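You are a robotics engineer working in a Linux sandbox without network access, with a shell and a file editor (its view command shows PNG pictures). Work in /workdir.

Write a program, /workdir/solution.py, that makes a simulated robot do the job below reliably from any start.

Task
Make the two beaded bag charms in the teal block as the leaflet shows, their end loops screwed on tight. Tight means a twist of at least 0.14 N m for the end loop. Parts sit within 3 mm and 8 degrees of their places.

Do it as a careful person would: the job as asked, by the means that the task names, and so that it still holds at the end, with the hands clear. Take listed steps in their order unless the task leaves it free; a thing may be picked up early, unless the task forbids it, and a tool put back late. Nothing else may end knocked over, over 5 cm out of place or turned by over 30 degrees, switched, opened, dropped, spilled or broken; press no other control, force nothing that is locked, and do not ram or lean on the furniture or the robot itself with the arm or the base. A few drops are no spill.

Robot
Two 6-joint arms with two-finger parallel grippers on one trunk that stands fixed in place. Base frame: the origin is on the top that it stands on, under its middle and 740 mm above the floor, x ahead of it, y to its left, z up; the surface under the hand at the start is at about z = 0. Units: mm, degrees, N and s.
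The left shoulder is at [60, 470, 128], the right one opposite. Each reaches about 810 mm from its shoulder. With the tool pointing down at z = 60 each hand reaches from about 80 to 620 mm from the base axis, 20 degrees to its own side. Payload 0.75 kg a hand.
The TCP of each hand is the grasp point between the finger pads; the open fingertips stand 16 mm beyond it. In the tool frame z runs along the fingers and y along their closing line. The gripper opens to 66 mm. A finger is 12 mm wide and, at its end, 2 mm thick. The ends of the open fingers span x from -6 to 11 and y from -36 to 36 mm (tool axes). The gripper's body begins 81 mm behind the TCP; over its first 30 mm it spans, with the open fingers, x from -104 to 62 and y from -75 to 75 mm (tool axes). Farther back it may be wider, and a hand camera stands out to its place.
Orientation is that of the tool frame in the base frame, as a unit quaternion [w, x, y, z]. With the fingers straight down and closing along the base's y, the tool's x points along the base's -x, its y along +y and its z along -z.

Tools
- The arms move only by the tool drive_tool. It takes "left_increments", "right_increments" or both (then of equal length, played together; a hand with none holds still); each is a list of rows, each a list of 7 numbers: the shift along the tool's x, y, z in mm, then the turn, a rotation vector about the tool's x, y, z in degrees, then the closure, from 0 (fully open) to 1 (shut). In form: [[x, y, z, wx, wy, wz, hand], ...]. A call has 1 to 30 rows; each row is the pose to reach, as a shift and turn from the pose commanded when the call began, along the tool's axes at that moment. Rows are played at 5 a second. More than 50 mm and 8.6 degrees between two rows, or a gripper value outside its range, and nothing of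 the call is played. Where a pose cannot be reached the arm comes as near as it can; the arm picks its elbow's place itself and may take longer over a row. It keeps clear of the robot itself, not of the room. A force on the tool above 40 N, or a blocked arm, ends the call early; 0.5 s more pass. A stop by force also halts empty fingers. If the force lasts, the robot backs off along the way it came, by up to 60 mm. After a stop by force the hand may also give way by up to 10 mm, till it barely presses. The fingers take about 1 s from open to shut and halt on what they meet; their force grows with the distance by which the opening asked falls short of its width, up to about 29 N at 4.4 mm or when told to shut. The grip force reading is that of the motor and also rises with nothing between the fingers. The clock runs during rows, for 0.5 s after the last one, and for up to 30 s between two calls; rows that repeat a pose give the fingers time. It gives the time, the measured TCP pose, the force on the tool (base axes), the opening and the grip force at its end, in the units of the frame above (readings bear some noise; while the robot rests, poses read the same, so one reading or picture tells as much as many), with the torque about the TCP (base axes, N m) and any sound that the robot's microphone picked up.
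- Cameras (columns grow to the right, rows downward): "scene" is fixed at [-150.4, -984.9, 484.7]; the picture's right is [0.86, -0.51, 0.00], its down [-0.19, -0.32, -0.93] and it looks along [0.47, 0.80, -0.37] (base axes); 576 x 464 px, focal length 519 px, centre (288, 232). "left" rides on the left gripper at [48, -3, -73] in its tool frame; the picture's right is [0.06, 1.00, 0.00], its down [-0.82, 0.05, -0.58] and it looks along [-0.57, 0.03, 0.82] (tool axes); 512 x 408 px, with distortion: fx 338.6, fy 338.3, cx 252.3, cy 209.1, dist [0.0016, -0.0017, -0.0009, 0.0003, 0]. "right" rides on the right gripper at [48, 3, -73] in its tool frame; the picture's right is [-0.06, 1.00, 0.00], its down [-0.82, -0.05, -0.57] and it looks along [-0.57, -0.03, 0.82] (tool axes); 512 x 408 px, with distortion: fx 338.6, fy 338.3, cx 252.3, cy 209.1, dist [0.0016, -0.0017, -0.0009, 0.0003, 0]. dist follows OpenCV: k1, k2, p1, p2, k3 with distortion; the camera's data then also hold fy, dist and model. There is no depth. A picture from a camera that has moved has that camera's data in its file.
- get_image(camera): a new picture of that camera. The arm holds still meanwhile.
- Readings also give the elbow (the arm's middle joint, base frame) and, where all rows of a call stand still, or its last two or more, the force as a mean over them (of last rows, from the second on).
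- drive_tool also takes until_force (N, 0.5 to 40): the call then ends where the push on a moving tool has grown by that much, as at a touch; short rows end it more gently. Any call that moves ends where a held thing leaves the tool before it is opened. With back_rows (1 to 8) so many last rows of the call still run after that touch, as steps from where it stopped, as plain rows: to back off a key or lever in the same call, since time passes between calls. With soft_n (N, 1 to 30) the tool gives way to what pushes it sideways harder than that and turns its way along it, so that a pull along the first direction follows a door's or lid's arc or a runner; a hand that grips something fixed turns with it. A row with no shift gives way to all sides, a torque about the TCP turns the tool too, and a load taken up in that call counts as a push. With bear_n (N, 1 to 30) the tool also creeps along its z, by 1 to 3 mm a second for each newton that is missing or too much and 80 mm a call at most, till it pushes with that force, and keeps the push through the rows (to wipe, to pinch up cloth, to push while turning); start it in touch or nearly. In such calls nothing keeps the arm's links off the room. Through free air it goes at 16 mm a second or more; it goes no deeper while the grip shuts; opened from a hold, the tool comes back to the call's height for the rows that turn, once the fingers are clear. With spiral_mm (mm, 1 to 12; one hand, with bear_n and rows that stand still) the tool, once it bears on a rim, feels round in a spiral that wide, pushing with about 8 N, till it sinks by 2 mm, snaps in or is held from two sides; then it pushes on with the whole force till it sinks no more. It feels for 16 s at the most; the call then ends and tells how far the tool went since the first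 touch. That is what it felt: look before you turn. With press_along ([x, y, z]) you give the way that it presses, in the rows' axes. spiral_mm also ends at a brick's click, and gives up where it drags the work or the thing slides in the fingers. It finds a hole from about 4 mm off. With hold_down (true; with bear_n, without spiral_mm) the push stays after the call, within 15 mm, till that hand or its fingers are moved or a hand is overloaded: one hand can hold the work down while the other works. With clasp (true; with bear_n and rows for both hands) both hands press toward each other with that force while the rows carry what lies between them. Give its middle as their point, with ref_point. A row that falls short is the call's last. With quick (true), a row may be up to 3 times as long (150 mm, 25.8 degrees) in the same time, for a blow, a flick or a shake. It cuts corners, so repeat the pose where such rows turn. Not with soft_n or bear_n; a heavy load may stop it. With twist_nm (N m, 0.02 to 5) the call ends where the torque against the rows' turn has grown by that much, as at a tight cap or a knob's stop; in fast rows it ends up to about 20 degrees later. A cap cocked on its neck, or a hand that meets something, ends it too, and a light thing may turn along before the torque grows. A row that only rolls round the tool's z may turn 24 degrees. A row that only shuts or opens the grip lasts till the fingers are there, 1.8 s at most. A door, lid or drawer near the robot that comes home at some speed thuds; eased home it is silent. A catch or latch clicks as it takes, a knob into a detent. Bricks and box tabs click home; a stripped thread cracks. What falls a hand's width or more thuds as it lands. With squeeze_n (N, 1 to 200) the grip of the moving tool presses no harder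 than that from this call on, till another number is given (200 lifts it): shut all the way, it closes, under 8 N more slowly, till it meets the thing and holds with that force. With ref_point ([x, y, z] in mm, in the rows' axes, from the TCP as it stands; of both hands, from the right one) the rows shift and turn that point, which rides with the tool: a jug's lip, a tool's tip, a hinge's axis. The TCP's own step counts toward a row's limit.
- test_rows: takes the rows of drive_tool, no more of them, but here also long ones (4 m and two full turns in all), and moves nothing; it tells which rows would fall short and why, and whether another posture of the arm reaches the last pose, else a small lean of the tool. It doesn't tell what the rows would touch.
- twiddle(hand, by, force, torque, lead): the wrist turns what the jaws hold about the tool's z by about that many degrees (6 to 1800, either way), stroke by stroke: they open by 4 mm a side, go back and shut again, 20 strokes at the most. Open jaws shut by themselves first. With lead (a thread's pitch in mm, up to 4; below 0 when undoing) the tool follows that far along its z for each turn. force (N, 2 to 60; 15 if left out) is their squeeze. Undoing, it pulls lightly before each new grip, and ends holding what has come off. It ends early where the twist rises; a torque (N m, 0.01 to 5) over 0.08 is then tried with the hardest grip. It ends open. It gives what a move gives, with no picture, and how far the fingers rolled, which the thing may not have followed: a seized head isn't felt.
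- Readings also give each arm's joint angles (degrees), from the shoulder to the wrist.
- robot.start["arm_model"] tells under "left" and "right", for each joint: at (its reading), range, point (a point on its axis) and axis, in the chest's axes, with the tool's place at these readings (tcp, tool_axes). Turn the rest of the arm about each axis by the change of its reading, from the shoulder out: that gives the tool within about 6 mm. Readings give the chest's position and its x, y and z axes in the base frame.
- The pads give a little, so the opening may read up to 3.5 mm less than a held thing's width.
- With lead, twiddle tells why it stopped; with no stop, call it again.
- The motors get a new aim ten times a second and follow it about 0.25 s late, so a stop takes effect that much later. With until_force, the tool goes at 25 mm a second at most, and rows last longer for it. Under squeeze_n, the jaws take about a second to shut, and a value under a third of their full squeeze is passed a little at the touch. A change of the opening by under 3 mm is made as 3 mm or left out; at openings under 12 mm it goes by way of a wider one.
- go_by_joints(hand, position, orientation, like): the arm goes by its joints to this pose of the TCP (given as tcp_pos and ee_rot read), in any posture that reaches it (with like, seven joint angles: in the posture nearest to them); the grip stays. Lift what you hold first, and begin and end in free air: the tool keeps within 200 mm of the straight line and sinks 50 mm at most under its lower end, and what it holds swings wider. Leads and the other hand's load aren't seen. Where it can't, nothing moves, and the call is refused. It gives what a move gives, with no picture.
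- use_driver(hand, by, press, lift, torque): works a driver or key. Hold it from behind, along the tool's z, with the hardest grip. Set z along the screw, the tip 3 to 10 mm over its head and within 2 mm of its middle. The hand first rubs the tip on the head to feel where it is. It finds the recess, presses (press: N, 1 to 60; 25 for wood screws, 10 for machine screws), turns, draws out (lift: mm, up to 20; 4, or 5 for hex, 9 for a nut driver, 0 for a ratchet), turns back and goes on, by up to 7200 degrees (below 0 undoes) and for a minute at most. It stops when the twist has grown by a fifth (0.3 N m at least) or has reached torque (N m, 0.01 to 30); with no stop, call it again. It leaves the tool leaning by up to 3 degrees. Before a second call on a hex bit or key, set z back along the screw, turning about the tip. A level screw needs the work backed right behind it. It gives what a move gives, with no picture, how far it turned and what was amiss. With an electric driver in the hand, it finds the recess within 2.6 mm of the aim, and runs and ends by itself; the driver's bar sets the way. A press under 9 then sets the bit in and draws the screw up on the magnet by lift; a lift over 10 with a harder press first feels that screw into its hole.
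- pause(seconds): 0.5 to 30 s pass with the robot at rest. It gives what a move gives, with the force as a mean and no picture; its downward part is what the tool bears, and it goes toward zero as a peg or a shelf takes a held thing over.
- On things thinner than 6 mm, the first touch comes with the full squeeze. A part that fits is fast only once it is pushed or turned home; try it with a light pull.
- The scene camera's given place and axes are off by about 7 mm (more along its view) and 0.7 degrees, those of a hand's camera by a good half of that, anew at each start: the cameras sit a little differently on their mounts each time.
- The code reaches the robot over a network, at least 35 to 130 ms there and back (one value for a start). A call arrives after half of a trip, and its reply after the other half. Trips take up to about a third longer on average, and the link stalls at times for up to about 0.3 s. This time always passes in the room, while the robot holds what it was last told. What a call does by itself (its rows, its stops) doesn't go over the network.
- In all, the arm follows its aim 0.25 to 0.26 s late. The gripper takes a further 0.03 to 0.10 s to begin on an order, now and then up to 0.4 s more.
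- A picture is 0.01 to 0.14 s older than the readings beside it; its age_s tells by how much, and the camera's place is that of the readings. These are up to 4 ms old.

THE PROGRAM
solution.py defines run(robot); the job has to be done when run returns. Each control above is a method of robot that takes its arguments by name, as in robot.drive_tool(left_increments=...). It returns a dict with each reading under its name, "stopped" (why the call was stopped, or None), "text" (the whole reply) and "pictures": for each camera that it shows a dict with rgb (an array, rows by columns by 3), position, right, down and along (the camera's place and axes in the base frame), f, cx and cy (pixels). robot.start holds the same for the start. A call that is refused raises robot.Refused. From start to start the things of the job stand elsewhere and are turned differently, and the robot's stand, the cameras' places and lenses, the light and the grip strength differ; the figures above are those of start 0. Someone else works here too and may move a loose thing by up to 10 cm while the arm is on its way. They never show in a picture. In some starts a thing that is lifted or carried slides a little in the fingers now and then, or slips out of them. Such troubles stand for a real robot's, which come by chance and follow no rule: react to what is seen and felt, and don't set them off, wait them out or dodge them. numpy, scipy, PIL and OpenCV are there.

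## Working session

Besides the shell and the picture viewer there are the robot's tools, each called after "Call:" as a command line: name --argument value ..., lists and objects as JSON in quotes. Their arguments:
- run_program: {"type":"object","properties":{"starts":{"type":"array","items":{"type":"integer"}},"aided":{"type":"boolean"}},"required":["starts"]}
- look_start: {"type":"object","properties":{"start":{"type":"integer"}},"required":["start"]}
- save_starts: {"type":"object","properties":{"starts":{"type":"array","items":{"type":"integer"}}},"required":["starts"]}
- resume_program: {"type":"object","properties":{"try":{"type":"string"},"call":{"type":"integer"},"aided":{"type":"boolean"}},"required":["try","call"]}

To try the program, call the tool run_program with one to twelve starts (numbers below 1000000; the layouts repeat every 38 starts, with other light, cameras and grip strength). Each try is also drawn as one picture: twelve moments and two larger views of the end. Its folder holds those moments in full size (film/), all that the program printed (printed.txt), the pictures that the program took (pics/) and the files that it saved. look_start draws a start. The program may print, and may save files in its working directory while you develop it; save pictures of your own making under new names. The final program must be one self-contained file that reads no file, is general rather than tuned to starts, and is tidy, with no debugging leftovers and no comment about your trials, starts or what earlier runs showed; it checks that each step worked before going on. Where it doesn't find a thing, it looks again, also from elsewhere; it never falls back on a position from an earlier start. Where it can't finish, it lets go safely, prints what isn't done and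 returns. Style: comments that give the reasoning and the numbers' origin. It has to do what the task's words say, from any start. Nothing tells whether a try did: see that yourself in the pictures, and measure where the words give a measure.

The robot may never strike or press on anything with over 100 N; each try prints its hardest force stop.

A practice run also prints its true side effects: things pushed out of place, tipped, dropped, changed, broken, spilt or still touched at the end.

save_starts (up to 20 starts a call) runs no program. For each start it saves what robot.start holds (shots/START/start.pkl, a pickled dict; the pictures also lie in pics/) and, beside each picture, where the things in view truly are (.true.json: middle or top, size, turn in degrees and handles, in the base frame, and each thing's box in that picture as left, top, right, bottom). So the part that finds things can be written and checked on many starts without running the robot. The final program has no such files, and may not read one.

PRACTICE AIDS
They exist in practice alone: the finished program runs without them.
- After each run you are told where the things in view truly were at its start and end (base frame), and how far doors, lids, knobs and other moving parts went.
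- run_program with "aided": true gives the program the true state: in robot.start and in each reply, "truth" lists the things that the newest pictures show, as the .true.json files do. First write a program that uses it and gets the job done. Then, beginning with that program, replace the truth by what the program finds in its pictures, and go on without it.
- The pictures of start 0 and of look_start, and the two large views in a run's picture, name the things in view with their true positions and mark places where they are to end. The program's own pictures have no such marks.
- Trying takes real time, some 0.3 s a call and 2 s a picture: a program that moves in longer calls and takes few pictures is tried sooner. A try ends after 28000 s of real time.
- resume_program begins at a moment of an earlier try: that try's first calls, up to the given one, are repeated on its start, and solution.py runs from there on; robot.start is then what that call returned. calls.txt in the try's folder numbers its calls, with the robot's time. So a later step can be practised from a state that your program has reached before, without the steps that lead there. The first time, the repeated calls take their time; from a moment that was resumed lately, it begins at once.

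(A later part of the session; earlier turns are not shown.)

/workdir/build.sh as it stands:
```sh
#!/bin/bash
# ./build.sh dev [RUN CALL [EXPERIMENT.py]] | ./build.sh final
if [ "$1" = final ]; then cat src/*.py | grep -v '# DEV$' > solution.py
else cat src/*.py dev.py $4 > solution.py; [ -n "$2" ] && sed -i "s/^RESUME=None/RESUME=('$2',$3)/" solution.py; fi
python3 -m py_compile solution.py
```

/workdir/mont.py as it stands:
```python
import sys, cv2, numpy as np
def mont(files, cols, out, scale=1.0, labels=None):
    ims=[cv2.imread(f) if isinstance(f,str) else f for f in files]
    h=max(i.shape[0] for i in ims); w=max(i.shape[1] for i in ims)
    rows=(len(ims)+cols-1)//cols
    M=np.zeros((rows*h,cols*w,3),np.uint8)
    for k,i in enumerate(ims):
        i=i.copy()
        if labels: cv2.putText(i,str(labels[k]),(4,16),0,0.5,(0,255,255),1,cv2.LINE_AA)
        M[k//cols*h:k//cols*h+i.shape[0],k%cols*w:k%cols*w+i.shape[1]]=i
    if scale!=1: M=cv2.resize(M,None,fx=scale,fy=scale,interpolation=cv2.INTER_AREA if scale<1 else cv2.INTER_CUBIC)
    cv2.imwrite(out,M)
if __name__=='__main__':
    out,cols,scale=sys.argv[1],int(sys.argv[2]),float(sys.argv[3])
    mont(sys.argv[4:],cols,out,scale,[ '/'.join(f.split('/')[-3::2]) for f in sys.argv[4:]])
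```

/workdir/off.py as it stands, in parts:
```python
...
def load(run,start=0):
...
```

```bash
cd /workdir; python3 - <<'E'
import pickle,glob,collections
for f in sorted(glob.glob('runs/0[23][0-9]_start*/log.pkl')):
    if int(f[5:8])<25: continue
    H=[(c,r['heard']) for c,n,r,*_ in pickle.load(open(f,'rb')).get('trace',[]) if 'heard' in r]
    if H: print(f[5:18],H)
E
./build.sh final; cp solution.py final_037.py
```

```text
027_start10/l [(140, 'thud'), (279, 'thud'), (375, 'thud')]
027_start3/lo [(143, 'thud')]
028_start3/lo [(143, 'thud'), (282, 'thud'), (722, 'thud')]
029_start17/l [(376, 'thud')]
035_start0/lo [(70, 'thud')]
035_start2/lo [(73, 'thud')]
035_start3/lo [(58, 'thud')]
035_start5/lo [(55, 'thud')]
035_start7/lo [(56, 'thud')]
035_start8/lo [(73, 'thud')]
036_start0/lo [(70, 'thud')]
036_start11/l [(55, 'thud')]
036_start2/lo [(73, 'thud')]
036_start3/lo [(58, 'thud')]
036_start7/lo [(56, 'thud')]
036_start9/lo [(55, 'thud')]
```

Call:
run_program --starts '[228,230,231,233,235,236]'

```text
start 228: the program ran to its end; ended at 963 s after 657 calls; force stops 0; side effects: none; picture: runs/037_start228/film.png
truly, at the start (base frame, mm): charm bar middle [219.0, 107.0, 49.0], turned -88.0 degrees; round bead middle [173.0, -36.0, 9.0], turned -100.0 degrees; flat bead middle [96.0, -314.0, 5.0], turned 107.0 degrees; long bead middle [278.0, 166.0, 10.0], turned -123.0 degrees; flat bead middle [361.0, -310.0, 5.0], turned -46.0 degrees; faceted bead middle [369.0, -97.0, 8.0], turned -19.0 degrees; charm bar middle [393.0, -177.0, 49.0], turned -47.0 degrees; flat bead middle [164.0, 125.0, 5.0], turned -96.0 degrees; round bead middle [223.0, 203.0, 9.0], turned -134.0 degrees; long bead middle [85.0, -139.0, 10.0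], turned -104.0 degrees; end loop middle [340.0, -186.0, 8.0], turned -139.0 degrees; end loop middle [242.0, -265.0, 8.0], turned -22.0 degrees; leaflet middle [543.0, -41.0, 133.0], turned -95.0 degrees; round stone middle [270.0, 505.0, 8.0], turned -90.0 degrees; oval stone middle [205.0, 510.0, 8.0], turned -65.0 degrees; bead pattern card middle [490.0, -495.0, 133.0], turned -66.0 degrees
truly, at the end (base frame, mm): charm bar middle [260.0, -132.0, 63.0], turned -92.0 degrees; end loop middle [261.0, -48.0, 121.0], turned 17.0 degrees; end loop middle [260.0, -133.0, 121.0], turned -97.0 degrees; round stone middle [270.0, 505.0, 8.0], turned -90.0 degrees; oval stone middle [205.0, 510.0, 8.0], turned -65.0 degrees; bead pattern card middle [490.0, -495.0, 133.0], turned -66.0 degrees
Both charms stand in the block, with their end loops tight.

start 230: the program ran to its end; ended at 902 s after 571 calls; force stops 0; side effects: none; picture: runs/037_start230/film.png
truly, at the start (base frame, mm): charm bar middle [380.0, 0.0, 49.0], turned -91.0 degrees; round bead middle [177.0, -35.0, 9.0], turned 167.0 degrees; flat bead middle [420.0, -83.0, 5.0], turned 148.0 degrees; long bead middle [438.0, 106.0, 10.0], turned 86.0 degrees; flat bead middle [215.0, -194.0, 5.0], turned 137.0 degrees; faceted bead middle [375.0, 131.0, 8.0], turned -124.0 degrees; charm bar middle [409.0, -148.0, 49.0], turned -119.0 degrees; faceted bead middle [208.0, -244.0, 8.0], turned -40.0 degrees; flat bead middle [439.0, 189.0, 5.0], turned -99.0 degrees; round bead middle [78.0, 91.0, 9.0], turned 174.0 degrees; flat bead middle [438.0, -36.0, 5.0], turned -82.0 degrees; long bead middle [227.0, -105.0, 10.0], turned 76.0 degrees; end loop middle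 [371.0, 210.0, 8.0], turned 119.0 degrees; end loop middle [157.0, -219.0, 8.0], turned 177.0 degrees; leaflet middle [600.0, 9.0, 133.0], turned -93.0 degrees; bead pattern card middle [577.0, -367.0, 133.0], turned -96.0 degrees
truly, at the end (base frame, mm): charm bar middle [310.0, 2.0, 63.0], turned -93.0 degrees; round bead middle [310.0, 1.0, 43.0], turned 140.0 degrees; flat bead middle [310.0, -82.0, 80.0], turned 152.0 degrees; long bead middle [310.0, 2.0, 71.0], turned 62.0 degrees; flat bead middle [310.0, -82.0, 53.0], turned 124.0 degrees; faceted bead middle [309.0, 2.0, 97.0], turned -138.0 degrees; charm bar middle [310.0, -82.0, 63.0], turned -93.0 degrees; faceted bead middle [309.0, -82.0, 41.0], turned -57.0 degrees; flat bead middle [309.0, 2.0, 85.0], turned -135.0 degrees; round bead middle [310.0, -82.0, 67.0], turned 145.0 degrees; flat bead middle [310.0, 2.0, 56.0], turned -62.0 degrees; long bead middle [310.0, -83.0, 95.0], turned 49.0 degrees; end loop middle [311.0, 2.0, 121.0], turned -22.0 degrees; end loop middle [310.0, -83.0, 121.0], turned -97.0 degrees; bead pattern card middle [577.0, -367.0, 133.0], turned -96.0 degrees
Both charms stand in the block, with their end loops tight.

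start 231: the program ran to its end; ended at 957 s after 626 calls; force stops 0; side effects: none; picture: runs/037_start231/film.png
truly, at the start (base frame, mm): charm bar middle [188.0, -48.0, 49.0], turned -125.0 degrees; round bead middle [167.0, 34.0, 9.0], turned 58.0 degrees; flat bead middle [135.0, -253.0, 5.0], turned 118.0 degrees; long bead middle [260.0, 151.0, 10.0], turned 176.0 degrees; flat bead middle [189.0, -316.0, 5.0], turned 130.0 degrees; faceted bead middle [381.0, 255.0, 8.0], turned 159.0 degrees; charm bar middle [406.0, -196.0, 49.0], turned -46.0 degrees; faceted bead middle [302.0, -294.0, 8.0], turned -165.0 degrees; flat bead middle [167.0, 215.0, 5.0], turned -94.0 degrees; round bead middle [271.0, 81.0, 9.0], turned 125.0 degrees; flat bead middle [246.0, -405.0, 5.0], turned -48.0 degrees; end loop middle [386.0, 128.0, 8.0], turned -143.0 degrees; end loop middle [168.0, -201.0, 8.0], turned 85.0 degrees; leaflet middle [556.0, -93.0, 133.0], turned -90.0 degrees; bead pattern card middle [486.0, -533.0, 133.0], turned -74.0 degrees
truly, at the end (base frame, mm): charm bar middle [260.0, -48.0, 63.0], turned -93.0 degrees; round bead middle [260.0, -48.0, 43.0], turned 19.0 degrees; flat bead middle [259.0, -48.0, 56.0], turned 32.0 degrees; flat bead middle [260.0, -133.0, 53.0], turned 139.0 degrees; charm bar middle [260.0, -132.0, 63.0], turned 87.0 degrees; faceted bead middle [261.0, -132.0, 41.0], turned -140.0 degrees; end loop middle [259.0, -48.0, 121.0], turned 153.0 degrees; end loop middle [260.0, -133.0, 121.0], turned -93.0 degrees; oval stone middle [205.0, 510.0, 8.0], turned -65.0 degrees; bead pattern card middle [486.0, -533.0, 133.0], turned -74.0 degrees
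Both charms stand in the block, with their end loops tight.

start 233: the program ran to its end; ended at 929 s after 613 calls; force stops 0; side effects: none; picture: runs/037_start233/film.png
truly, at the start (base frame, mm): charm bar middle [480.0, 148.0, 49.0], turned -124.0 degrees; round bead middle [237.0, 50.0, 9.0], turned -51.0 degrees; flat bead middle [452.0, -333.0, 5.0], turned -150.0 degrees; long bead middle [171.0, -16.0, 10.0], turned 167.0 degrees; flat bead middle [212.0, -112.0, 5.0], turned 15.0 degrees; faceted bead middle [545.0, 321.0, 8.0], turned 80.0 degrees; charm bar middle [303.0, -188.0, 49.0], turned -85.0 degrees; faceted bead middle [407.0, -165.0, 8.0], turned 122.0 degrees; flat bead middle [286.0, 15.0, 5.0], turned -118.0 degrees; round bead middle [337.0, 158.0, 9.0], turned 74.0 degrees; flat bead middle [234.0, -261.0, 5.0], turned 91.0 degrees; long bead middle [274.0, -244.0, 10.0], turned -12.0 degrees; end loop middle [142.0, 47.0, 8.0], turned 1.0 degrees; end loop middle [119.0, -226.0, 8.0], turned 39.0 degrees; leaflet middle [645.0, 11.0, 133.0], turned -92.0 degrees; bead pattern card middle [664.0, -325.0, 133.0], turned -90.0 degrees
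truly, at the end (base frame, mm): charm bar middle [360.0, 52.0, 63.0], turned 179.0 degrees; round bead middle [361.0, 52.0, 43.0], turned -29.0 degrees; flat bead middle [360.0, -31.0, 80.0], turned -101.0 degrees; long bead middle [360.0, 52.0, 71.0], turned -174.0 degrees; faceted bead middle [360.0, 51.0, 97.0], turned 45.0 degrees; charm bar middle [360.0, -32.0, 63.0], turned -91.0 degrees; faceted bead middle [359.0, -32.0, 41.0], turned 139.0 degrees; flat bead middle [360.0, 51.0, 85.0], turned -93.0 degrees; round bead middle [359.0, -31.0, 67.0], turned -58.0 degrees; flat bead middle [361.0, 51.0, 56.0], turned -116.0 degrees; long bead middle [360.0, -31.0, 95.0], turned 4.0 degrees; end loop middle [360.0, 52.0, 121.0], turned 135.0 degrees; end loop middle [359.0, -31.0, 121.0], turned 122.0 degrees
Both charms stand in the block, with their end loops tight.

start 235: the program ran to its end; ended at 996 s after 635 calls; force stops 0; side effects: none; picture: runs/037_start235/film.png
truly, at the start (base frame, mm): charm bar middle [288.0, 94.0, 49.0], turned -74.0 degrees; round bead middle [151.0, 381.0, 9.0], turned 35.0 degrees; flat bead middle [312.0, -19.0, 5.0], turned 133.0 degrees; long bead middle [52.0, 181.0, 10.0], turned 123.0 degrees; flat bead middle [278.0, -146.0, 5.0], turned 158.0 degrees; faceted bead middle [108.0, 23.0, 8.0], turned 143.0 degrees; charm bar middle [147.0, -57.0, 49.0], turned -57.0 degrees; faceted bead middle [46.0, -188.0, 8.0], turned 146.0 degrees; flat bead middle [229.0, 251.0, 5.0], turned -106.0 degrees; round bead middle [128.0, 329.0, 9.0], turned 21.0 degrees; flat bead middle [130.0, -198.0, 5.0], turned 52.0 degrees; long bead middle [177.0, -274.0, 10.0], turned -17.0 degrees; end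 loop middle [278.0, 161.0, 8.0], turned 161.0 degrees; end loop middle [162.0, -140.0, 8.0], turned -76.0 degrees; leaflet middle [460.0, 96.0, 133.0], turned -96.0 degrees; bead pattern card middle [400.0, -347.0, 133.0], turned -57.0 degrees
truly, at the end (base frame, mm): charm bar middle [210.0, 102.0, 63.0], turned -91.0 degrees; round bead middle [209.0, 102.0, 43.0], turned 73.0 degrees; flat bead middle [210.0, 102.0, 56.0], turned 141.0 degrees; long bead middle [210.0, 102.0, 71.0], turned 139.0 degrees; faceted bead middle [209.0, 102.0, 97.0], turned 113.0 degrees; flat bead middle [210.0, 102.0, 85.0], turned -147.0 degrees; end loop middle [210.0, 103.0, 121.0], turned 93.0 degrees; end loop middle [210.0, 18.0, 121.0], turned -90.0 degrees; bead pattern card middle [400.0, -347.0, 133.0], turned -57.0 degrees; round stone middle [220.0, 655.0, 8.0], turned -90.0 degrees; oval stone middle [155.0, 660.0, 8.0], turned -65.0 degrees; frame holder middle [215.0, -750.0, 12.0], turned -90.0 degrees; leaflet middle [460.0, 96.0, 133.0], turned -96.0 degrees
Both charms stand in the block, with their end loops tight.

start 236: the program ran to its end; ended at 990 s after 690 calls; force stops 0; side effects: none; picture: runs/037_start236/film.png
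truly, at the start (base frame, mm): charm bar middle [442.0, 17.0, 49.0], turned -78.0 degrees; round bead middle [468.0, 60.0, 9.0], turned -104.0 degrees; flat bead middle [391.0, -302.0, 5.0], turned 161.0 degrees; long bead middle [159.0, 153.0, 10.0], turned -2.0 degrees; flat bead middle [164.0, -183.0, 5.0], turned 5.0 degrees; faceted bead middle [439.0, -40.0, 8.0], turned 45.0 degrees; charm bar middle [420.0, -184.0, 49.0], turned -114.0 degrees; faceted bead middle [242.0, -146.0, 8.0], turned 66.0 degrees; flat bead middle [253.0, 63.0, 5.0], turned 151.0 degrees; round bead middle [380.0, 54.0, 9.0], turned -130.0 degrees; flat bead middle [251.0, -260.0, 5.0], turned -100.0 degrees; long bead middle [451.0, -278.0, 10.0], turned 109.0 degrees; end loop middle [298.0, 138.0, 8.0], turned -16.0 degrees; end loop middle [372.0, -203.0, 8.0], turned 132.0 degrees; leaflet middle [607.0, -29.0, 133.0], turned -92.0 degrees; bead pattern card middle [564.0, -445.0, 133.0], turned -74.0 degrees
truly, at the end (base frame, mm): charm bar middle [310.0, 2.0, 63.0], turned -92.0 degrees; round bead middle [310.0, 3.0, 43.0], turned -83.0 degrees; flat bead middle [310.0, -82.0, 80.0], turned -177.0 degrees; long bead middle [310.0, 2.0, 71.0], turned 6.0 degrees; flat bead middle [310.0, -82.0, 53.0], turned -11.0 degrees; faceted bead middle [310.0, 1.0, 97.0], turned -18.0 degrees; charm bar middle [310.0, -82.0, 63.0], turned -2.0 degrees; faceted bead middle [310.0, -82.0, 41.0], turned 62.0 degrees; flat bead middle [310.0, 2.0, 85.0], turned 151.0 degrees; round bead middle [310.0, -83.0, 67.0], turned -145.0 degrees; flat bead middle [310.0, 2.0, 56.0], turned -148.0 degrees; long bead middle [310.0, -82.0, 95.0], turned 149.0 degrees; end loop middle [309.0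, 2.0, 121.0], turned -154.0 degrees; end loop middle [309.0, -81.0, 121.0], turned 134.0 degrees; bead pattern card middle [564.0, -445.0, 133.0], turned -74.0 degrees; sign post middle [353.0, -783.0, 103.0], turned 90.0 degrees
Both charms stand in the block, with their end loops tight.
```

```bash
cd /workdir; ls runs/037_start228/film; ls runs/037_start228/pics | tail -6; python3 -c "
import cv2,glob
for f in sorted(glob.glob('runs/037_start228/film/*'))[-3:]: print(f,cv2.imread(f).shape)"; tail -3 runs/037_start228/calls.txt
```

```text
00_0s.png
01_37s.png
02_77s.png
03_126s.png
04_175s.png
05_242s.png
06_302s.png
07_424s.png
08_587s.png
09_726s.png
10_850s.png
11_963s.png
604_right.json
604_right.png
608_right.json
608_right.png
711_right.json
711_right.png
runs/037_start228/film/09_726s.png (400, 640, 3)
runs/037_start228/film/10_850s.png (400, 640, 3)
runs/037_start228/film/11_963s.png (400, 640, 3)
655 959.9 s drive_tool
656 960.0 s get_image
657 963.3 s drive_tool
```

```bash
cd /workdir; cat > endv.py <<'E'
# python3 endv.py 037 : last hand picture, and the teal block in the last film frame, enlarged
import sys,glob,cv2,numpy as np
from mont import mont
ims=[];L=[]
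for d in sorted(sum((glob.glob(f'runs/{a}_start*') for a in sys.argv[1:]),[])):
    f=max(glob.glob(d+'/film/*.png')); im=cv2.imread(f); b,g,r=[im[...,i].astype(float) for i in range(3)]
    m=((g+b)/2-r>0.15*g)&(abs(g-b)<0.25*g)&(g>60); m[:110]=0
    n,l,st,c=cv2.connectedComponentsWithStats(cv2.morphologyEx(m.astype(np.uint8),cv2.MORPH_CLOSE,np.ones((7,7))))
    x,y=c[1+st[1:,4].argmax()]; k=3.6
    ims.append(cv2.warpAffine(im,np.array([[k,0,160-k*x],[0,k,150-k*(y-6)]]),(320,255),flags=cv2.INTER_CUBIC)); L.append(d[9:])
    ims.append(cv2.resize(cv2.imread(max(glob.glob(d+'/pics/*.png'))),(320,255),interpolation=cv2.INTER_AREA)); L.append('')
mont(ims,4,'tmp/k.png',labels=L)
E
python3 endv.py 037
```

```text
(no output)
```

View /workdir/tmp/k.png

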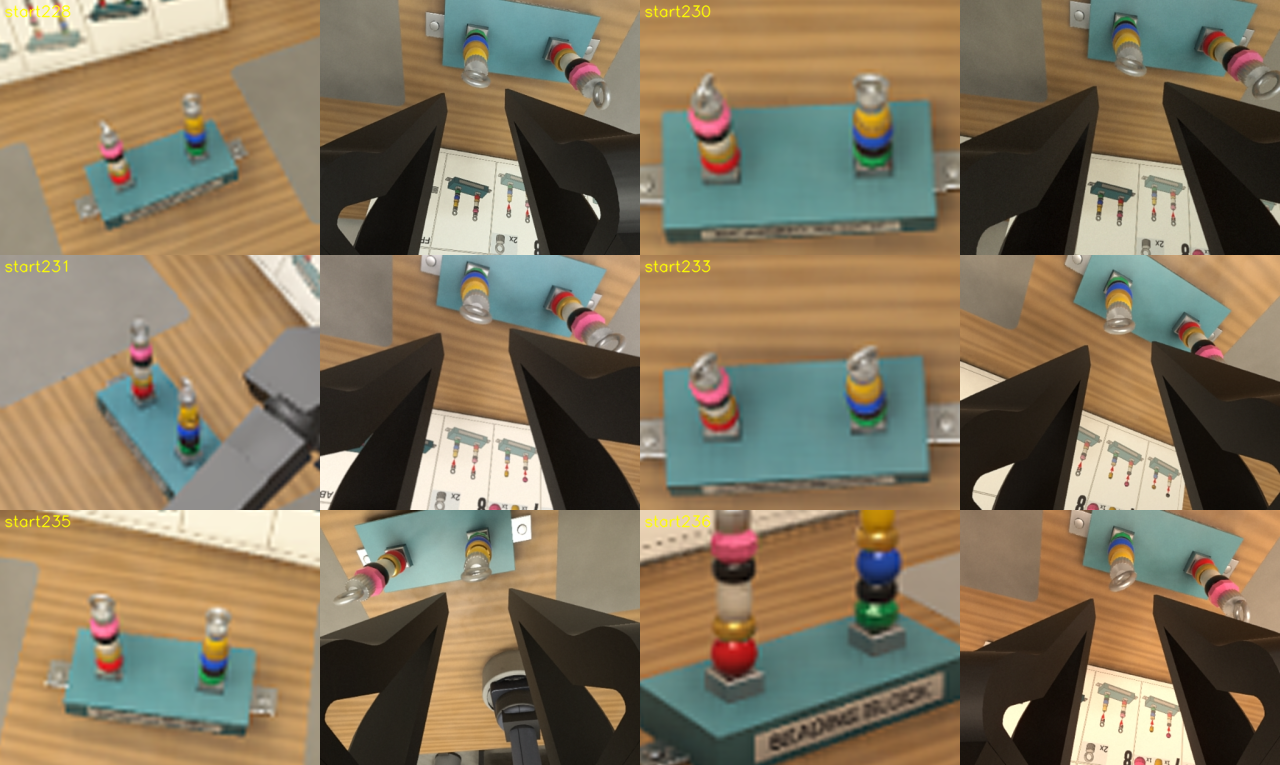

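Call:
run_program --starts '[237,239,240,229,232,234]'

```text
start 237: the program ran to its end; ended at 859 s after 556 calls; force stops 0; side effects: none; picture: runs/038_start237/film.png
truly, at the start (base frame, mm): charm bar middle [159.0, 112.0, 49.0], turned -83.0 degrees; round bead middle [154.0, 232.0, 9.0], turned 156.0 degrees; flat bead middle [99.0, -35.0, 5.0], turned 32.0 degrees; long bead middle [242.0, 188.0, 10.0], turned 7.0 degrees; flat bead middle [-1.0, -96.0, 5.0], turned 19.0 degrees; faceted bead middle [311.0, 295.0, 8.0], turned -25.0 degrees; charm bar middle [255.0, -163.0, 49.0], turned -62.0 degrees; faceted bead middle [311.0, -271.0, 8.0], turned -11.0 degrees; round bead middle [360.0, -66.0, 9.0], turned 152.0 degrees; flat bead middle [279.0, -51.0, 5.0], turned 79.0 degrees; end loop middle [191.0, 159.0, 8.0], turned -113.0 degrees; leaflet middle [508.0, 28.0, 133.0], turned -89.0 degrees; bead pattern card middle [493.0, -314.0, 133.0], turned -84.0 degrees
truly, at the end (base frame, mm): charm bar middle [210.0, 52.0, 63.0], turned -92.0 degrees; round bead middle [209.0, 53.0, 43.0], turned 154.0 degrees; flat bead middle [210.0, 52.0, 56.0], turned 21.0 degrees; long bead middle [210.0, 53.0, 71.0], turned -14.0 degrees; flat bead middle [210.0, -32.0, 53.0], turned 67.0 degrees; faceted bead middle [209.0, 52.0, 97.0], turned -62.0 degrees; charm bar middle [210.0, -32.0, 63.0], turned -1.0 degrees; faceted bead middle [210.0, -31.0, 41.0], turned 10.0 degrees; flat bead middle [209.0, 52.0, 85.0], turned -70.0 degrees; round bead middle [210.0, -31.0, 67.0], turned 133.0 degrees; flat bead middle [210.0, -32.0, 80.0], turned 89.0 degrees; long bead middle [210.0, -31.0, 95.0], turned 4.0 degrees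; end loop middle [211.0, 52.0, 121.0], turned -19.0 degrees; end loop middle [211.0, -32.0, 121.0], turned -50.0 degrees; bead pattern card middle [493.0, -314.0, 133.0], turned -84.0 degrees; sign post middle [253.0, -733.0, 103.0], turned 90.0 degrees
Both charms stand in the block, with their end loops tight.

start 239: the program ran to its end; ended at 918 s after 603 calls; force stops 0; side effects: none; picture: runs/038_start239/film.png
truly, at the start (base frame, mm): charm bar middle [350.0, 247.0, 49.0], turned -132.0 degrees; round bead middle [318.0, 308.0, 9.0], turned 79.0 degrees; flat bead middle [3.0, -119.0, 5.0], turned -5.0 degrees; long bead middle [205.0, 314.0, 10.0], turned 158.0 degrees; flat bead middle [345.0, 24.0, 5.0], turned -142.0 degrees; faceted bead middle [397.0, 205.0, 8.0], turned -89.0 degrees; charm bar middle [328.0, -112.0, 49.0], turned -49.0 degrees; faceted bead middle [266.0, -102.0, 8.0], turned 41.0 degrees; flat bead middle [78.0, 64.0, 5.0], turned -93.0 degrees; round bead middle [339.0, 93.0, 9.0], turned -154.0 degrees; flat bead middle [410.0, -57.0, 5.0], turned 34.0 degrees; long bead middle [387.0, 20.0, 10.0], turned 27.0 degrees; end loop middle [175.0, 140.0, 8.0], turned 174.0 degrees; end loop middle [107.0, 10.0, 8.0], turned -57.0 degrees; bead pattern card middle [496.0, -298.0, 133.0], turned -53.0 degrees; leaflet middle [554.0, 138.0, 133.0], turned -90.0 degrees
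truly, at the end (base frame, mm): charm bar middle [260.0, 102.0, 63.0], turned 178.0 degrees; round bead middle [260.0, 102.0, 43.0], turned 45.0 degrees; flat bead middle [260.0, 18.0, 80.0], turned -101.0 degrees; flat bead middle [260.0, 18.0, 53.0], turned -134.0 degrees; faceted bead middle [259.0, 102.0, 97.0], turned -129.0 degrees; charm bar middle [260.0, 18.0, 63.0], turned -2.0 degrees; faceted bead middle [261.0, 18.0, 41.0], turned 41.0 degrees; round bead middle [259.0, 18.0, 67.0], turned -154.0 degrees; long bead middle [260.0, 18.0, 95.0], turned 33.0 degrees; end loop middle [261.0, 102.0, 121.0], turned -22.0 degrees; end loop middle [260.0, 17.0, 121.0], turned -125.0 degrees; bead pattern card middle [496.0, -298.0, 133.0], turned -53.0 degrees; round stone middle [270.0, 655.0, 8.0], turned -90.0 degrees; oval stone middle [205.0, 660.0, 8.0], turned -65.0 degrees; frame holder middle [265.0, -750.0, 12.0], turned -90.0 degrees
Both charms stand in the block, with their end loops tight.

start 240: the program ran to its end; ended at 882 s after 583 calls; force stops 0; side effects: none; picture: runs/038_start240/film.png
truly, at the start (base frame, mm): charm bar middle [259.0, 227.0, 49.0], turned -121.0 degrees; round bead middle [351.0, 1.0, 9.0], turned -138.0 degrees; flat bead middle [375.0, -158.0, 5.0], turned -121.0 degrees; long bead middle [313.0, 126.0, 10.0], turned 137.0 degrees; flat bead middle [143.0, -48.0, 5.0], turned -79.0 degrees; faceted bead middle [320.0, 266.0, 8.0], turned 71.0 degrees; charm bar middle [364.0, -46.0, 49.0], turned -45.0 degrees; faceted bead middle [149.0, 22.0, 8.0], turned 34.0 degrees; flat bead middle [195.0, 263.0, 5.0], turned -55.0 degrees; round bead middle [145.0, 232.0, 9.0], turned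 -11.0 degrees; flat bead middle [170.0, -193.0, 5.0], turned 136.0 degrees; long bead middle [309.0, -36.0, 10.0], turned 170.0 degrees; end loop middle [346.0, 200.0, 8.0], turned 104.0 degrees; end loop middle [185.0, -128.0, 8.0], turned 175.0 degrees; bead pattern card middle [454.0, -324.0, 133.0], turned -113.0 degrees; round stone middle [270.0, 655.0, 8.0], turned -90.0 degrees
truly, at the end (base frame, mm): charm bar middle [260.0, 102.0, 63.0], turned 177.0 degrees; round bead middle [260.0, 102.0, 43.0], turned 162.0 degrees; flat bead middle [259.0, 103.0, 56.0], turned -46.0 degrees; long bead middle [260.0, 103.0, 71.0], turned 142.0 degrees; flat bead middle [260.0, 18.0, 53.0], turned -60.0 degrees; faceted bead middle [260.0, 103.0, 97.0], turned 43.0 degrees; charm bar middle [260.0, 18.0, 63.0], turned -93.0 degrees; faceted bead middle [260.0, 17.0, 41.0], turned 60.0 degrees; flat bead middle [260.0, 103.0, 85.0], turned -61.0 degrees; round bead middle [260.0, 18.0, 67.0], turned -59.0 degrees; flat bead middle [260.0, 17.0, 80.0], turned 135.0 degrees; long bead middle [260.0, 18.0, 95.0], turned -90.0 degrees; end loop middle [261.0, 102.0, 121.0], turned 36.0 degrees; end loop middle [260.0, 19.0, 121.0], turned 83.0 degrees; bead pattern card middle [454.0, -324.0, 133.0], turned -113.0 degrees; round stone middle [270.0, 655.0, 8.0], turned -90.0 degrees
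Both charms stand in the block, with their end loops tight.

start 229: the program ran to its end; ended at 572 s after 340 calls; force stops 0; side effects: co stone0 was pushed out of place; picture: runs/038_start229/film.png
truly, at the start (base frame, mm): charm bar middle [387.0, 150.0, 49.0], turned -129.0 degrees; flat bead middle [292.0, -299.0, 5.0], turned 165.0 degrees; long bead middle [206.0, -79.0, 10.0], turned -110.0 degrees; flat bead middle [197.0, -366.0, 5.0], turned -56.0 degrees; faceted bead middle [181.0, 86.0, 8.0], turned -96.0 degrees; charm bar middle [341.0, -176.0, 49.0], turned -50.0 degrees; faceted bead middle [474.0, -291.0, 8.0], turned -103.0 degrees; flat bead middle [434.0, 320.0, 5.0], turned -95.0 degrees; round bead middle [379.0, 90.0, 9.0], turned 132.0 degrees; flat bead middle [433.0, -236.0, 5.0], turned -40.0 degrees; long bead middle [435.0, -23.0, 10.0], turned -101.0 degrees; end loop middle [244.0, 104.0, 8.0], turned 60.0 degrees; end loop middle [379.0, -293.0, 8.0], turned 149.0 degrees; leaflet middle [568.0, 35.0, 133.0], turned -92.0 degrees; round stone middle [320.0, 555.0, 8.0], turned -90.0 degrees; bead pattern card middle [578.0, -460.0, 133.0], turned -109.0 degrees
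truly, at the end (base frame, mm): charm bar middle [310.0, 2.0, 63.0], turned 180.0 degrees; round bead middle [176.0, 16.0, 10.0], turned -133.0 degrees; flat bead middle [292.0, -299.0, 5.0], turned 165.0 degrees; long bead middle [206.0, -79.0, 10.0], turned -110.0 degrees; flat bead middle [197.0, -366.0, 5.0], turned -56.0 degrees; faceted bead middle [181.0, 86.0, 8.0], turned -96.0 degrees; charm bar middle [310.0, -82.0, 63.0], turned 0.0 degrees; faceted bead middle [474.0, -291.0, 8.0], turned -103.0 degrees; flat bead middle [434.0, 320.0, 5.0], turned -95.0 degrees; round bead middle [379.0, 90.0, 9.0], turned 132.0 degrees; flat bead middle [433.0, -236.0, 5.0], turned -40.0 degrees; long bead middle [435.0, -23.0, 10.0], turned -101.0 degrees; end loop middle [244.0, 104.0, 8.0], turned 60.0 degrees; end loop middle [379.0, -293.0, 8.0], turned 149.0 degrees; round stone middle [320.0, 555.0, 8.0], turned -90.0 degrees; bead pattern card middle [578.0, -460.0, 133.0], turned -109.0 degrees
Stopped: the fingers met something at the red.
Not done on the left charm: red, gold, white, black, pink, loop.
Not done on the right charm: green, black, blue, gold, yellow, loop.

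start 232: the program ran to its end; ended at 949 s after 587 calls; force stops 0; side effects: none; picture: runs/038_start232/film.png
truly, at the start (base frame, mm): charm bar middle [278.0, 152.0, 49.0], turned -89.0 degrees; round bead middle [248.0, 218.0, 9.0], turned 140.0 degrees; flat bead middle [123.0, -75.0, 5.0], turned -25.0 degrees; long bead middle [176.0, 55.0, 10.0], turned -85.0 degrees; flat bead middle [368.0, -269.0, 5.0], turned 149.0 degrees; faceted bead middle [437.0, 12.0, 8.0], turned -59.0 degrees; charm bar middle [293.0, -223.0, 49.0], turned -80.0 degrees; faceted bead middle [368.0, -162.0, 8.0], turned 113.0 degrees; flat bead middle [345.0, 277.0, 5.0], turned -59.0 degrees; round bead middle [319.0, 193.0, 9.0], turned -48.0 degrees; flat bead middle [167.0, -218.0, 5.0], turned -57.0 degrees; long bead middle [310.0, -371.0, 10.0], turned 27.0 degrees; end loop middle [181.0, 188.0, 8.0], turned 12.0 degrees; end loop middle [455.0, -131.0, 8.0], turned 46.0 degrees; leaflet middle [604.0, -9.0, 133.0], turned -93.0 degrees; round stone middle [320.0, 555.0, 8.0], turned -90.0 degrees
truly, at the end (base frame, mm): charm bar middle [310.0, 2.0, 63.0], turned -92.0 degrees; round bead middle [309.0, 2.0, 43.0], turned 131.0 degrees; flat bead middle [310.0, 1.0, 56.0], turned -116.0 degrees; long bead middle [310.0, 2.0, 71.0], turned -176.0 degrees; flat bead middle [310.0, -82.0, 53.0], turned 170.0 degrees; faceted bead middle [309.0, 2.0, 97.0], turned -71.0 degrees; charm bar middle [310.0, -82.0, 63.0], turned -3.0 degrees; faceted bead middle [310.0, -82.0, 41.0], turned 125.0 degrees; flat bead middle [309.0, 2.0, 85.0], turned -93.0 degrees; round bead middle [310.0, -82.0, 67.0], turned 3.0 degrees; flat bead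 middle [310.0, -82.0, 80.0], turned -60.0 degrees; long bead middle [310.0, -82.0, 95.0], turned 77.0 degrees; end loop middle [311.0, 2.0, 121.0], turned -8.0 degrees; end loop middle [310.0, -83.0, 121.0], turned -95.0 degrees; oval stone middle [255.0, 560.0, 8.0], turned -65.0 degrees; round stone middle [320.0, 555.0, 8.0], turned -90.0 degrees
Both charms stand in the block, with their end loops tight.

start 234: the program ran to its end; ended at 982 s after 648 calls; force stops 0; side effects: none; picture: runs/038_start234/film.png
truly, at the start (base frame, mm): charm bar middle [195.0, 28.0, 49.0], turned -117.0 degrees; round bead middle [112.0, 121.0, 9.0], turned 72.0 degrees; flat bead middle [288.0, -385.0, 5.0], turned -92.0 degrees; long bead middle [293.0, 101.0, 10.0], turned 28.0 degrees; flat bead middle [262.0, -270.0, 5.0], turned -149.0 degrees; faceted bead middle [179.0, 278.0, 8.0], turned -68.0 degrees; charm bar middle [331.0, -213.0, 49.0], turned -72.0 degrees; faceted bead middle [187.0, -241.0, 8.0], turned -163.0 degrees; flat bead middle [117.0, 55.0, 5.0], turned -42.0 degrees; round bead middle [222.0, 216.0, 9.0], turned 133.0 degrees; long bead middle [184.0, -399.0, 10.0], turned -123.0 degrees; end loop middle [141.0, -65.0, 8.0], turned 152.0 degrees; end loop middle [293.0, -339.0, 8.0], turned -3.0 degrees; leaflet middle [512.0, -32.0, 133.0], turned -76.0 degrees; bead pattern card middle [475.0, -375.0, 133.0], turned -91.0 degrees
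truly, at the end (base frame, mm): charm bar middle [260.0, -48.0, 63.0], turned 177.0 degrees; round bead middle [260.0, -48.0, 43.0], turned 146.0 degrees; flat bead middle [260.0, -133.0, 80.0], turned -62.0 degrees; long bead middle [260.0, -48.0, 71.0], turned 144.0 degrees; flat bead middle [260.0, -133.0, 53.0], turned -132.0 degrees; faceted bead middle [260.0, -48.0, 97.0], turned -73.0 degrees; charm bar middle [260.0, -132.0, 63.0], turned -3.0 degrees; faceted bead middle [260.0, -132.0, 41.0], turned -179.0 degrees; flat bead middle [260.0, -48.0, 85.0], turned -118.0 degrees; round bead middle [261.0, -132.0, 67.0], turned 151.0 degrees; flat bead middle [261.0, -48.0, 56.0], turned -111.0 degrees; long bead middle [260.0, -132.0, 95.0], turned -18.0 degrees; end loop middle [259.0, -48.0, 121.0], turned -165.0 degrees; end loop middle [260.0, -131.0, 121.0], turned 127.0 degrees; bead pattern card middle [475.0, -375.0, 133.0], turned -91.0 degrees
Both charms stand in the block, with their end loops tight.
```

```bash
cd /workdir; ls runs/038_start229/pics | grep png | tr '\n' ' '; python3 - <<'E'
import glob,cv2,json
from mont import mont
F=sorted(glob.glob('runs/038_start229/pics/*.png'))
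F=[f for f in F if int(f.split('/')[-1][:3])>85][:42]
mont([cv2.resize(cv2.imread(f),(256,204),interpolation=cv2.INTER_AREA) for f in F],7,'tmp/k.png',labels=[f.split('/')[-1][:-4] for f in F])
E
```

```text
000_left.png 000_right.png 000_scene.png 010_left.png 013_left.png 015_left.png 019_left.png 022_left.png 026_right.png 028_right.png 031_right.png 034_right.png 036_right.png 039_right.png 041_right.png 044_right.png 046_right.png 050_left.png 053_left.png 055_left.png 058_left.png 063_left.png 069_left.png 074_left.png 083_left.png 087_right.png 093_right.png 096_right.png 106_right.png 110_left.png 119_left.png 121_left.png 123_left.png 126_left.png 131_left.png 135_left.png 147_left.png 151_left.png 153_left.png 156_left.png 158_left.png 160_left.png 162_left.png 167_left.png 169_left.png 171_left.png 174_left.png 176_left.png 178_left.png 181_left.png 184_right.png 188_left.png 190_left.png 192_left.png 194_left.png 200_left.png 211_left.png 213_left.png 215_left.png 217_left.png 220_left.png 222_left.png 233_right.png 235_right.png 237_right.png 239_right.png 242_right.png 247_right.png 252_right.png 259_right.png 261_right.png 263_right.png 265_right.png 275_left.png 277_left.png 279_left.png 281_left.png 283_left.png 289_left.png 294_left.png 302_left.png 304_left.png 307_left.png 309_left.png 311_left.png 316_left.png 322_left.png 331_left.png 333_left.png 335_left.png 338_right.png 340_right.png 343_right.png 345_right.png 347_right.png 349_right.png 353_right.png 359_right.png 364_right.png 370_right.png 377_right.png 
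```

View /workdir/tmp/k.png

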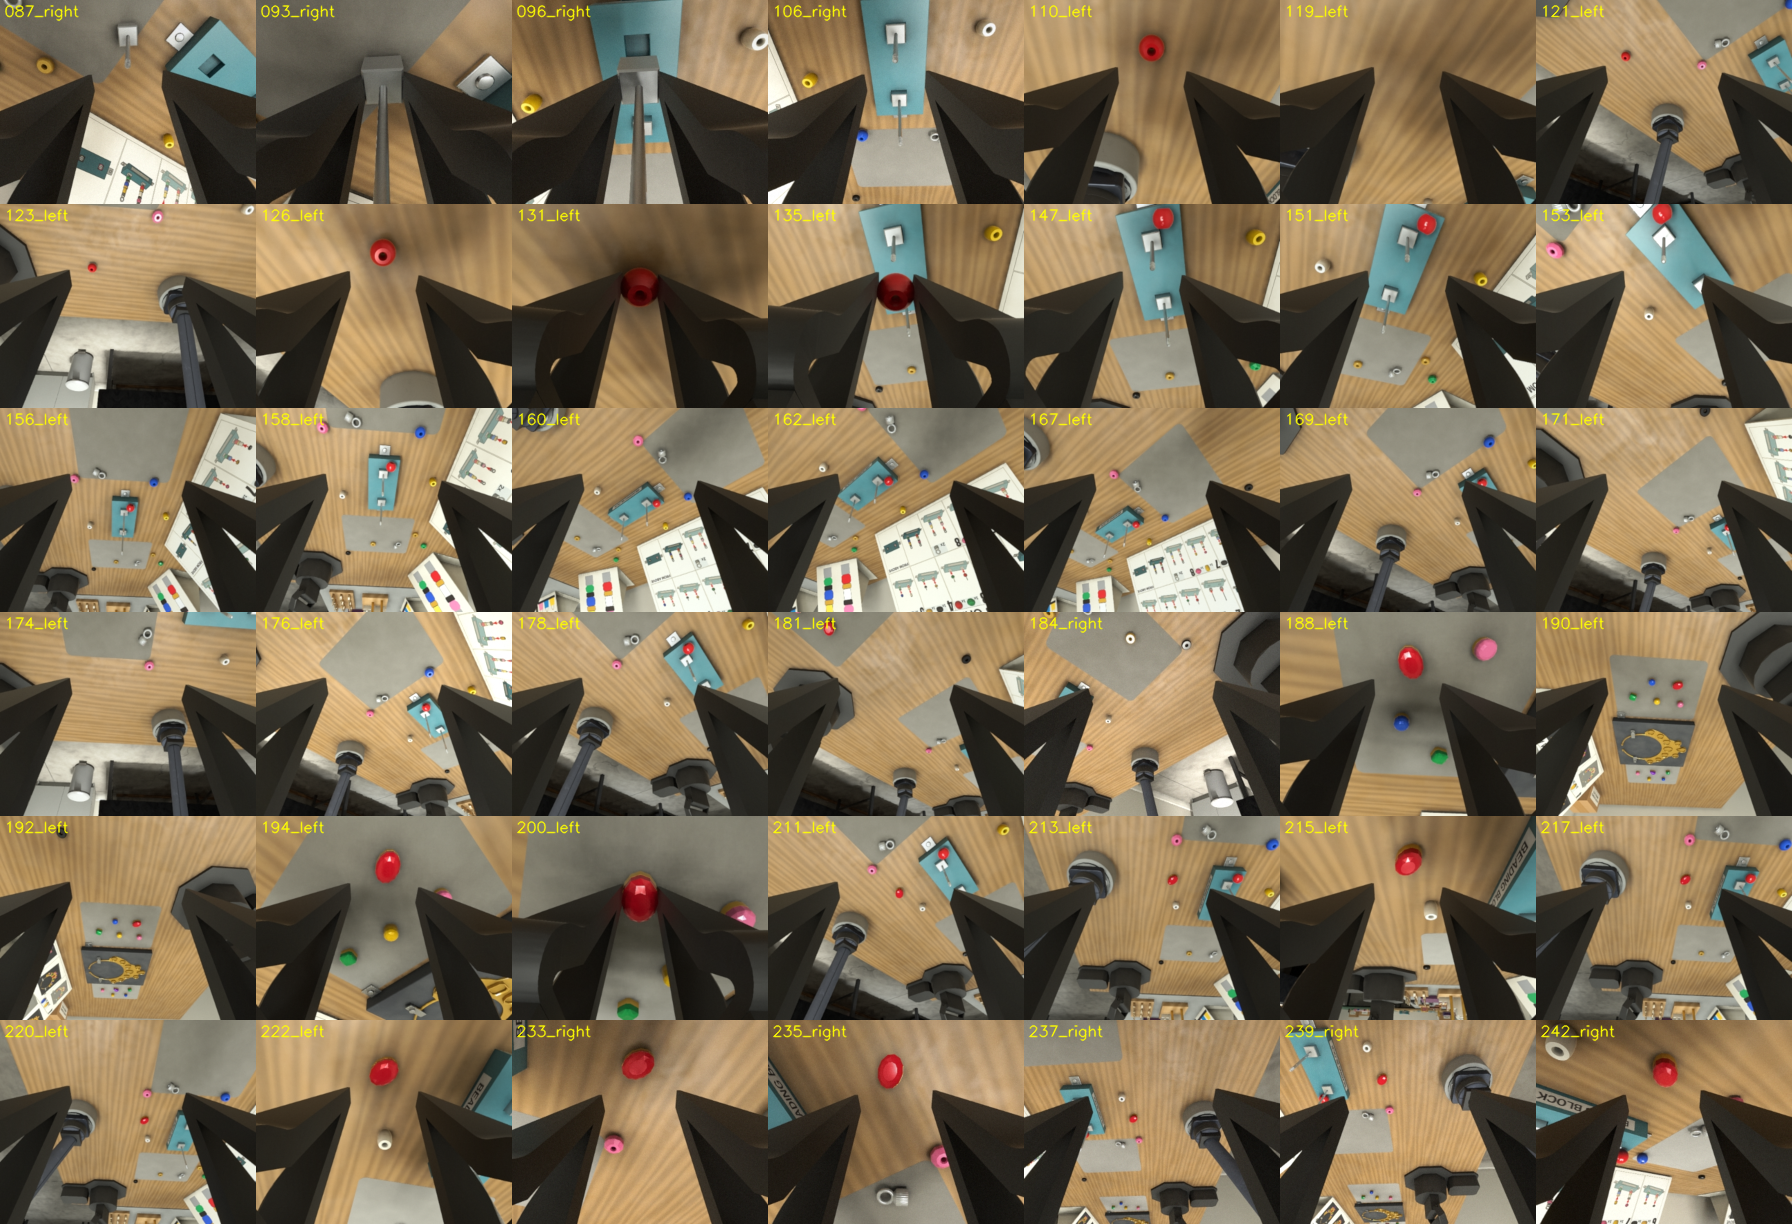

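View /workdir/runs/038_start229/film.png

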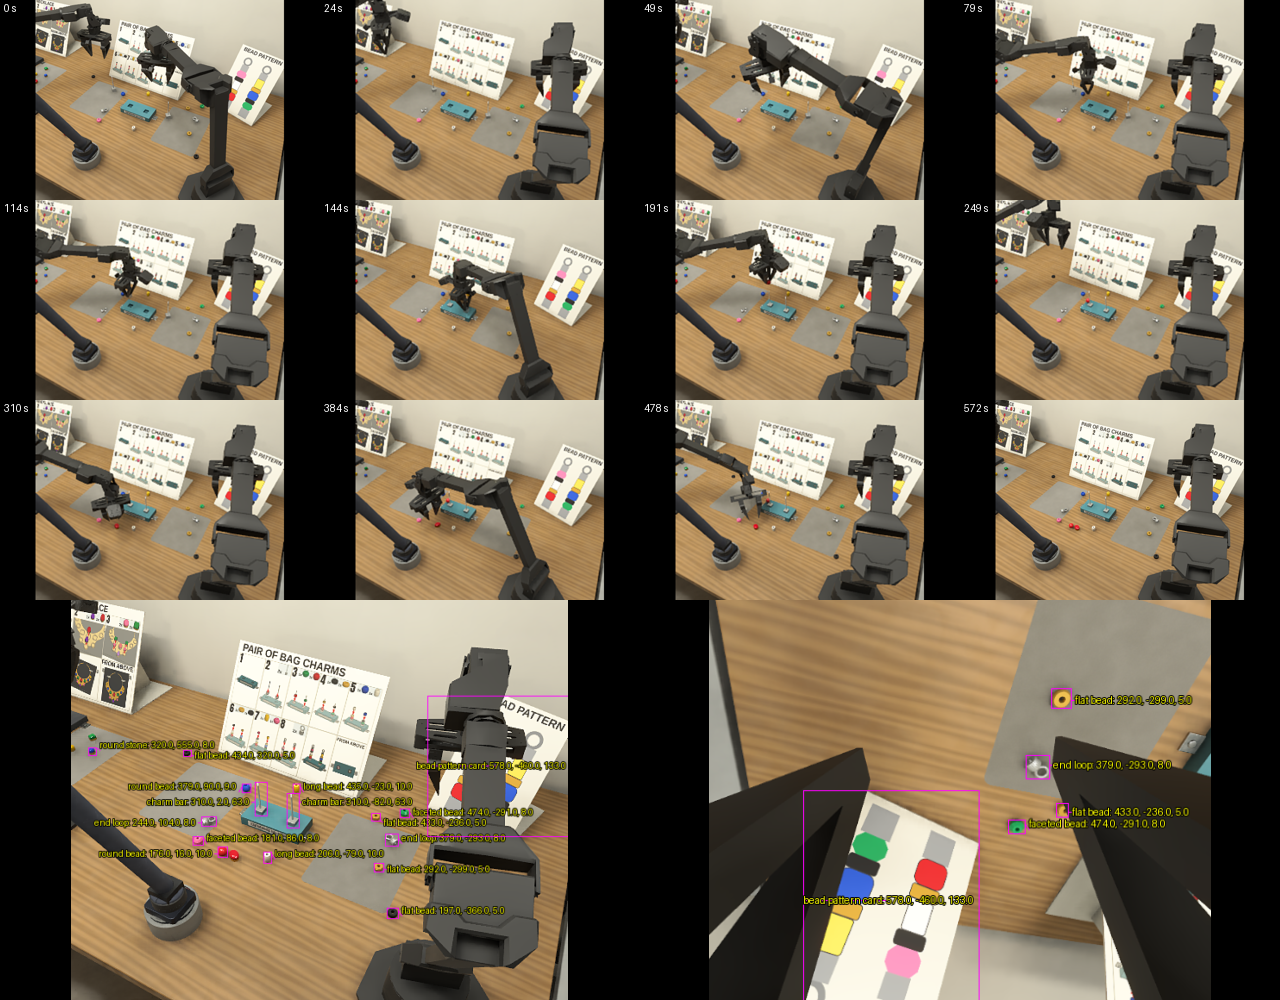

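```bash
cd /workdir; python3 - <<'E'
import glob,cv2,json
from mont import mont
F=[f'runs/038_start229/pics/{n}_left.png' for n in ('126','131','135','147','156','158')]
mont([cv2.resize(cv2.imread(f)[0:250,130:380],(500,500),interpolation=cv2.INTER_CUBIC) for f in F],3,'tmp/k.png',labels=[f.split('/')[-1][:-4] for f in F])
import numpy as np
mx=0;other=1e9
for f in glob.glob('shots/*/pics/*.true.json')+glob.glob('shots/*/*.true.json'):
    pass
print(json.load(open(f)) if 0 else f)
E
sed -n 112,135p runs/038_start229/calls.txt | tr '\n' ';'; ls shots | wc -l; python3 -c "
import json,glob
print(str(json.load(open(sorted(glob.glob('/workdir/shots/1/pics/*true.json'))[0])))[:600])"
```

```text
shots/34/pics/000_left.true.json
112 193.5 s drive_tool;113 194.2 s drive_tool;114 195.0 s drive_tool;115 195.8 s drive_tool;116 196.6 s drive_tool;117 198.1 s drive_tool;118 200.1 s drive_tool;119 201.3 s drive_tool;120 203.5 s drive_tool;121 203.5 s get_image;122 204.7 s drive_tool;123 205.9 s drive_tool;124 208.0 s drive_tool;125 208.0 s get_image;126 210.9 s drive_tool;127 211.0 s get_image;128 214.6 s drive_tool;129 214.6 s get_image;130 216.7 s drive_tool;131 216.7 s get_image;132 219.4 s drive_tool;133 219.4 s get_image;134 221.3 s drive_tool;135 221.3 s get_image;40
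{'time_s': 0.0, 'things': [{'name': 'charm bar', 'centre': [387.0, 151.0, 49.0], 'size': [20.0, 20.0, 99.0], 'yaw': -129.0, 'tilt': 0, 'foot_top_z': [0.0, 99.0], 'box': [248, 109, 282, 184]}, {'name': 'round bead', 'centre': [56.0, 160.0, 9.0], 'size': [22.0, 22.0, 18.0], 'yaw': 23.0, 'tilt': 0, 'foot_top_z': [0.0, 18.0]}, {'name': 'flat bead', 'centre': [292.0, -299.0, 5.0], 'size': [21.0, 21.0, 9.0], 'yaw': 165.0, 'tilt': 0, 'foot_top_z': [0.0, 9.0]}, {'name': 'long bead', 'centre': [206.0, -79.0, 10.0], 'size': [17.0, 17.0, 20.0], 'yaw': -110.0, 'tilt': 0, 'foot_top_z': [0.0, 20.0]}, {'name
```

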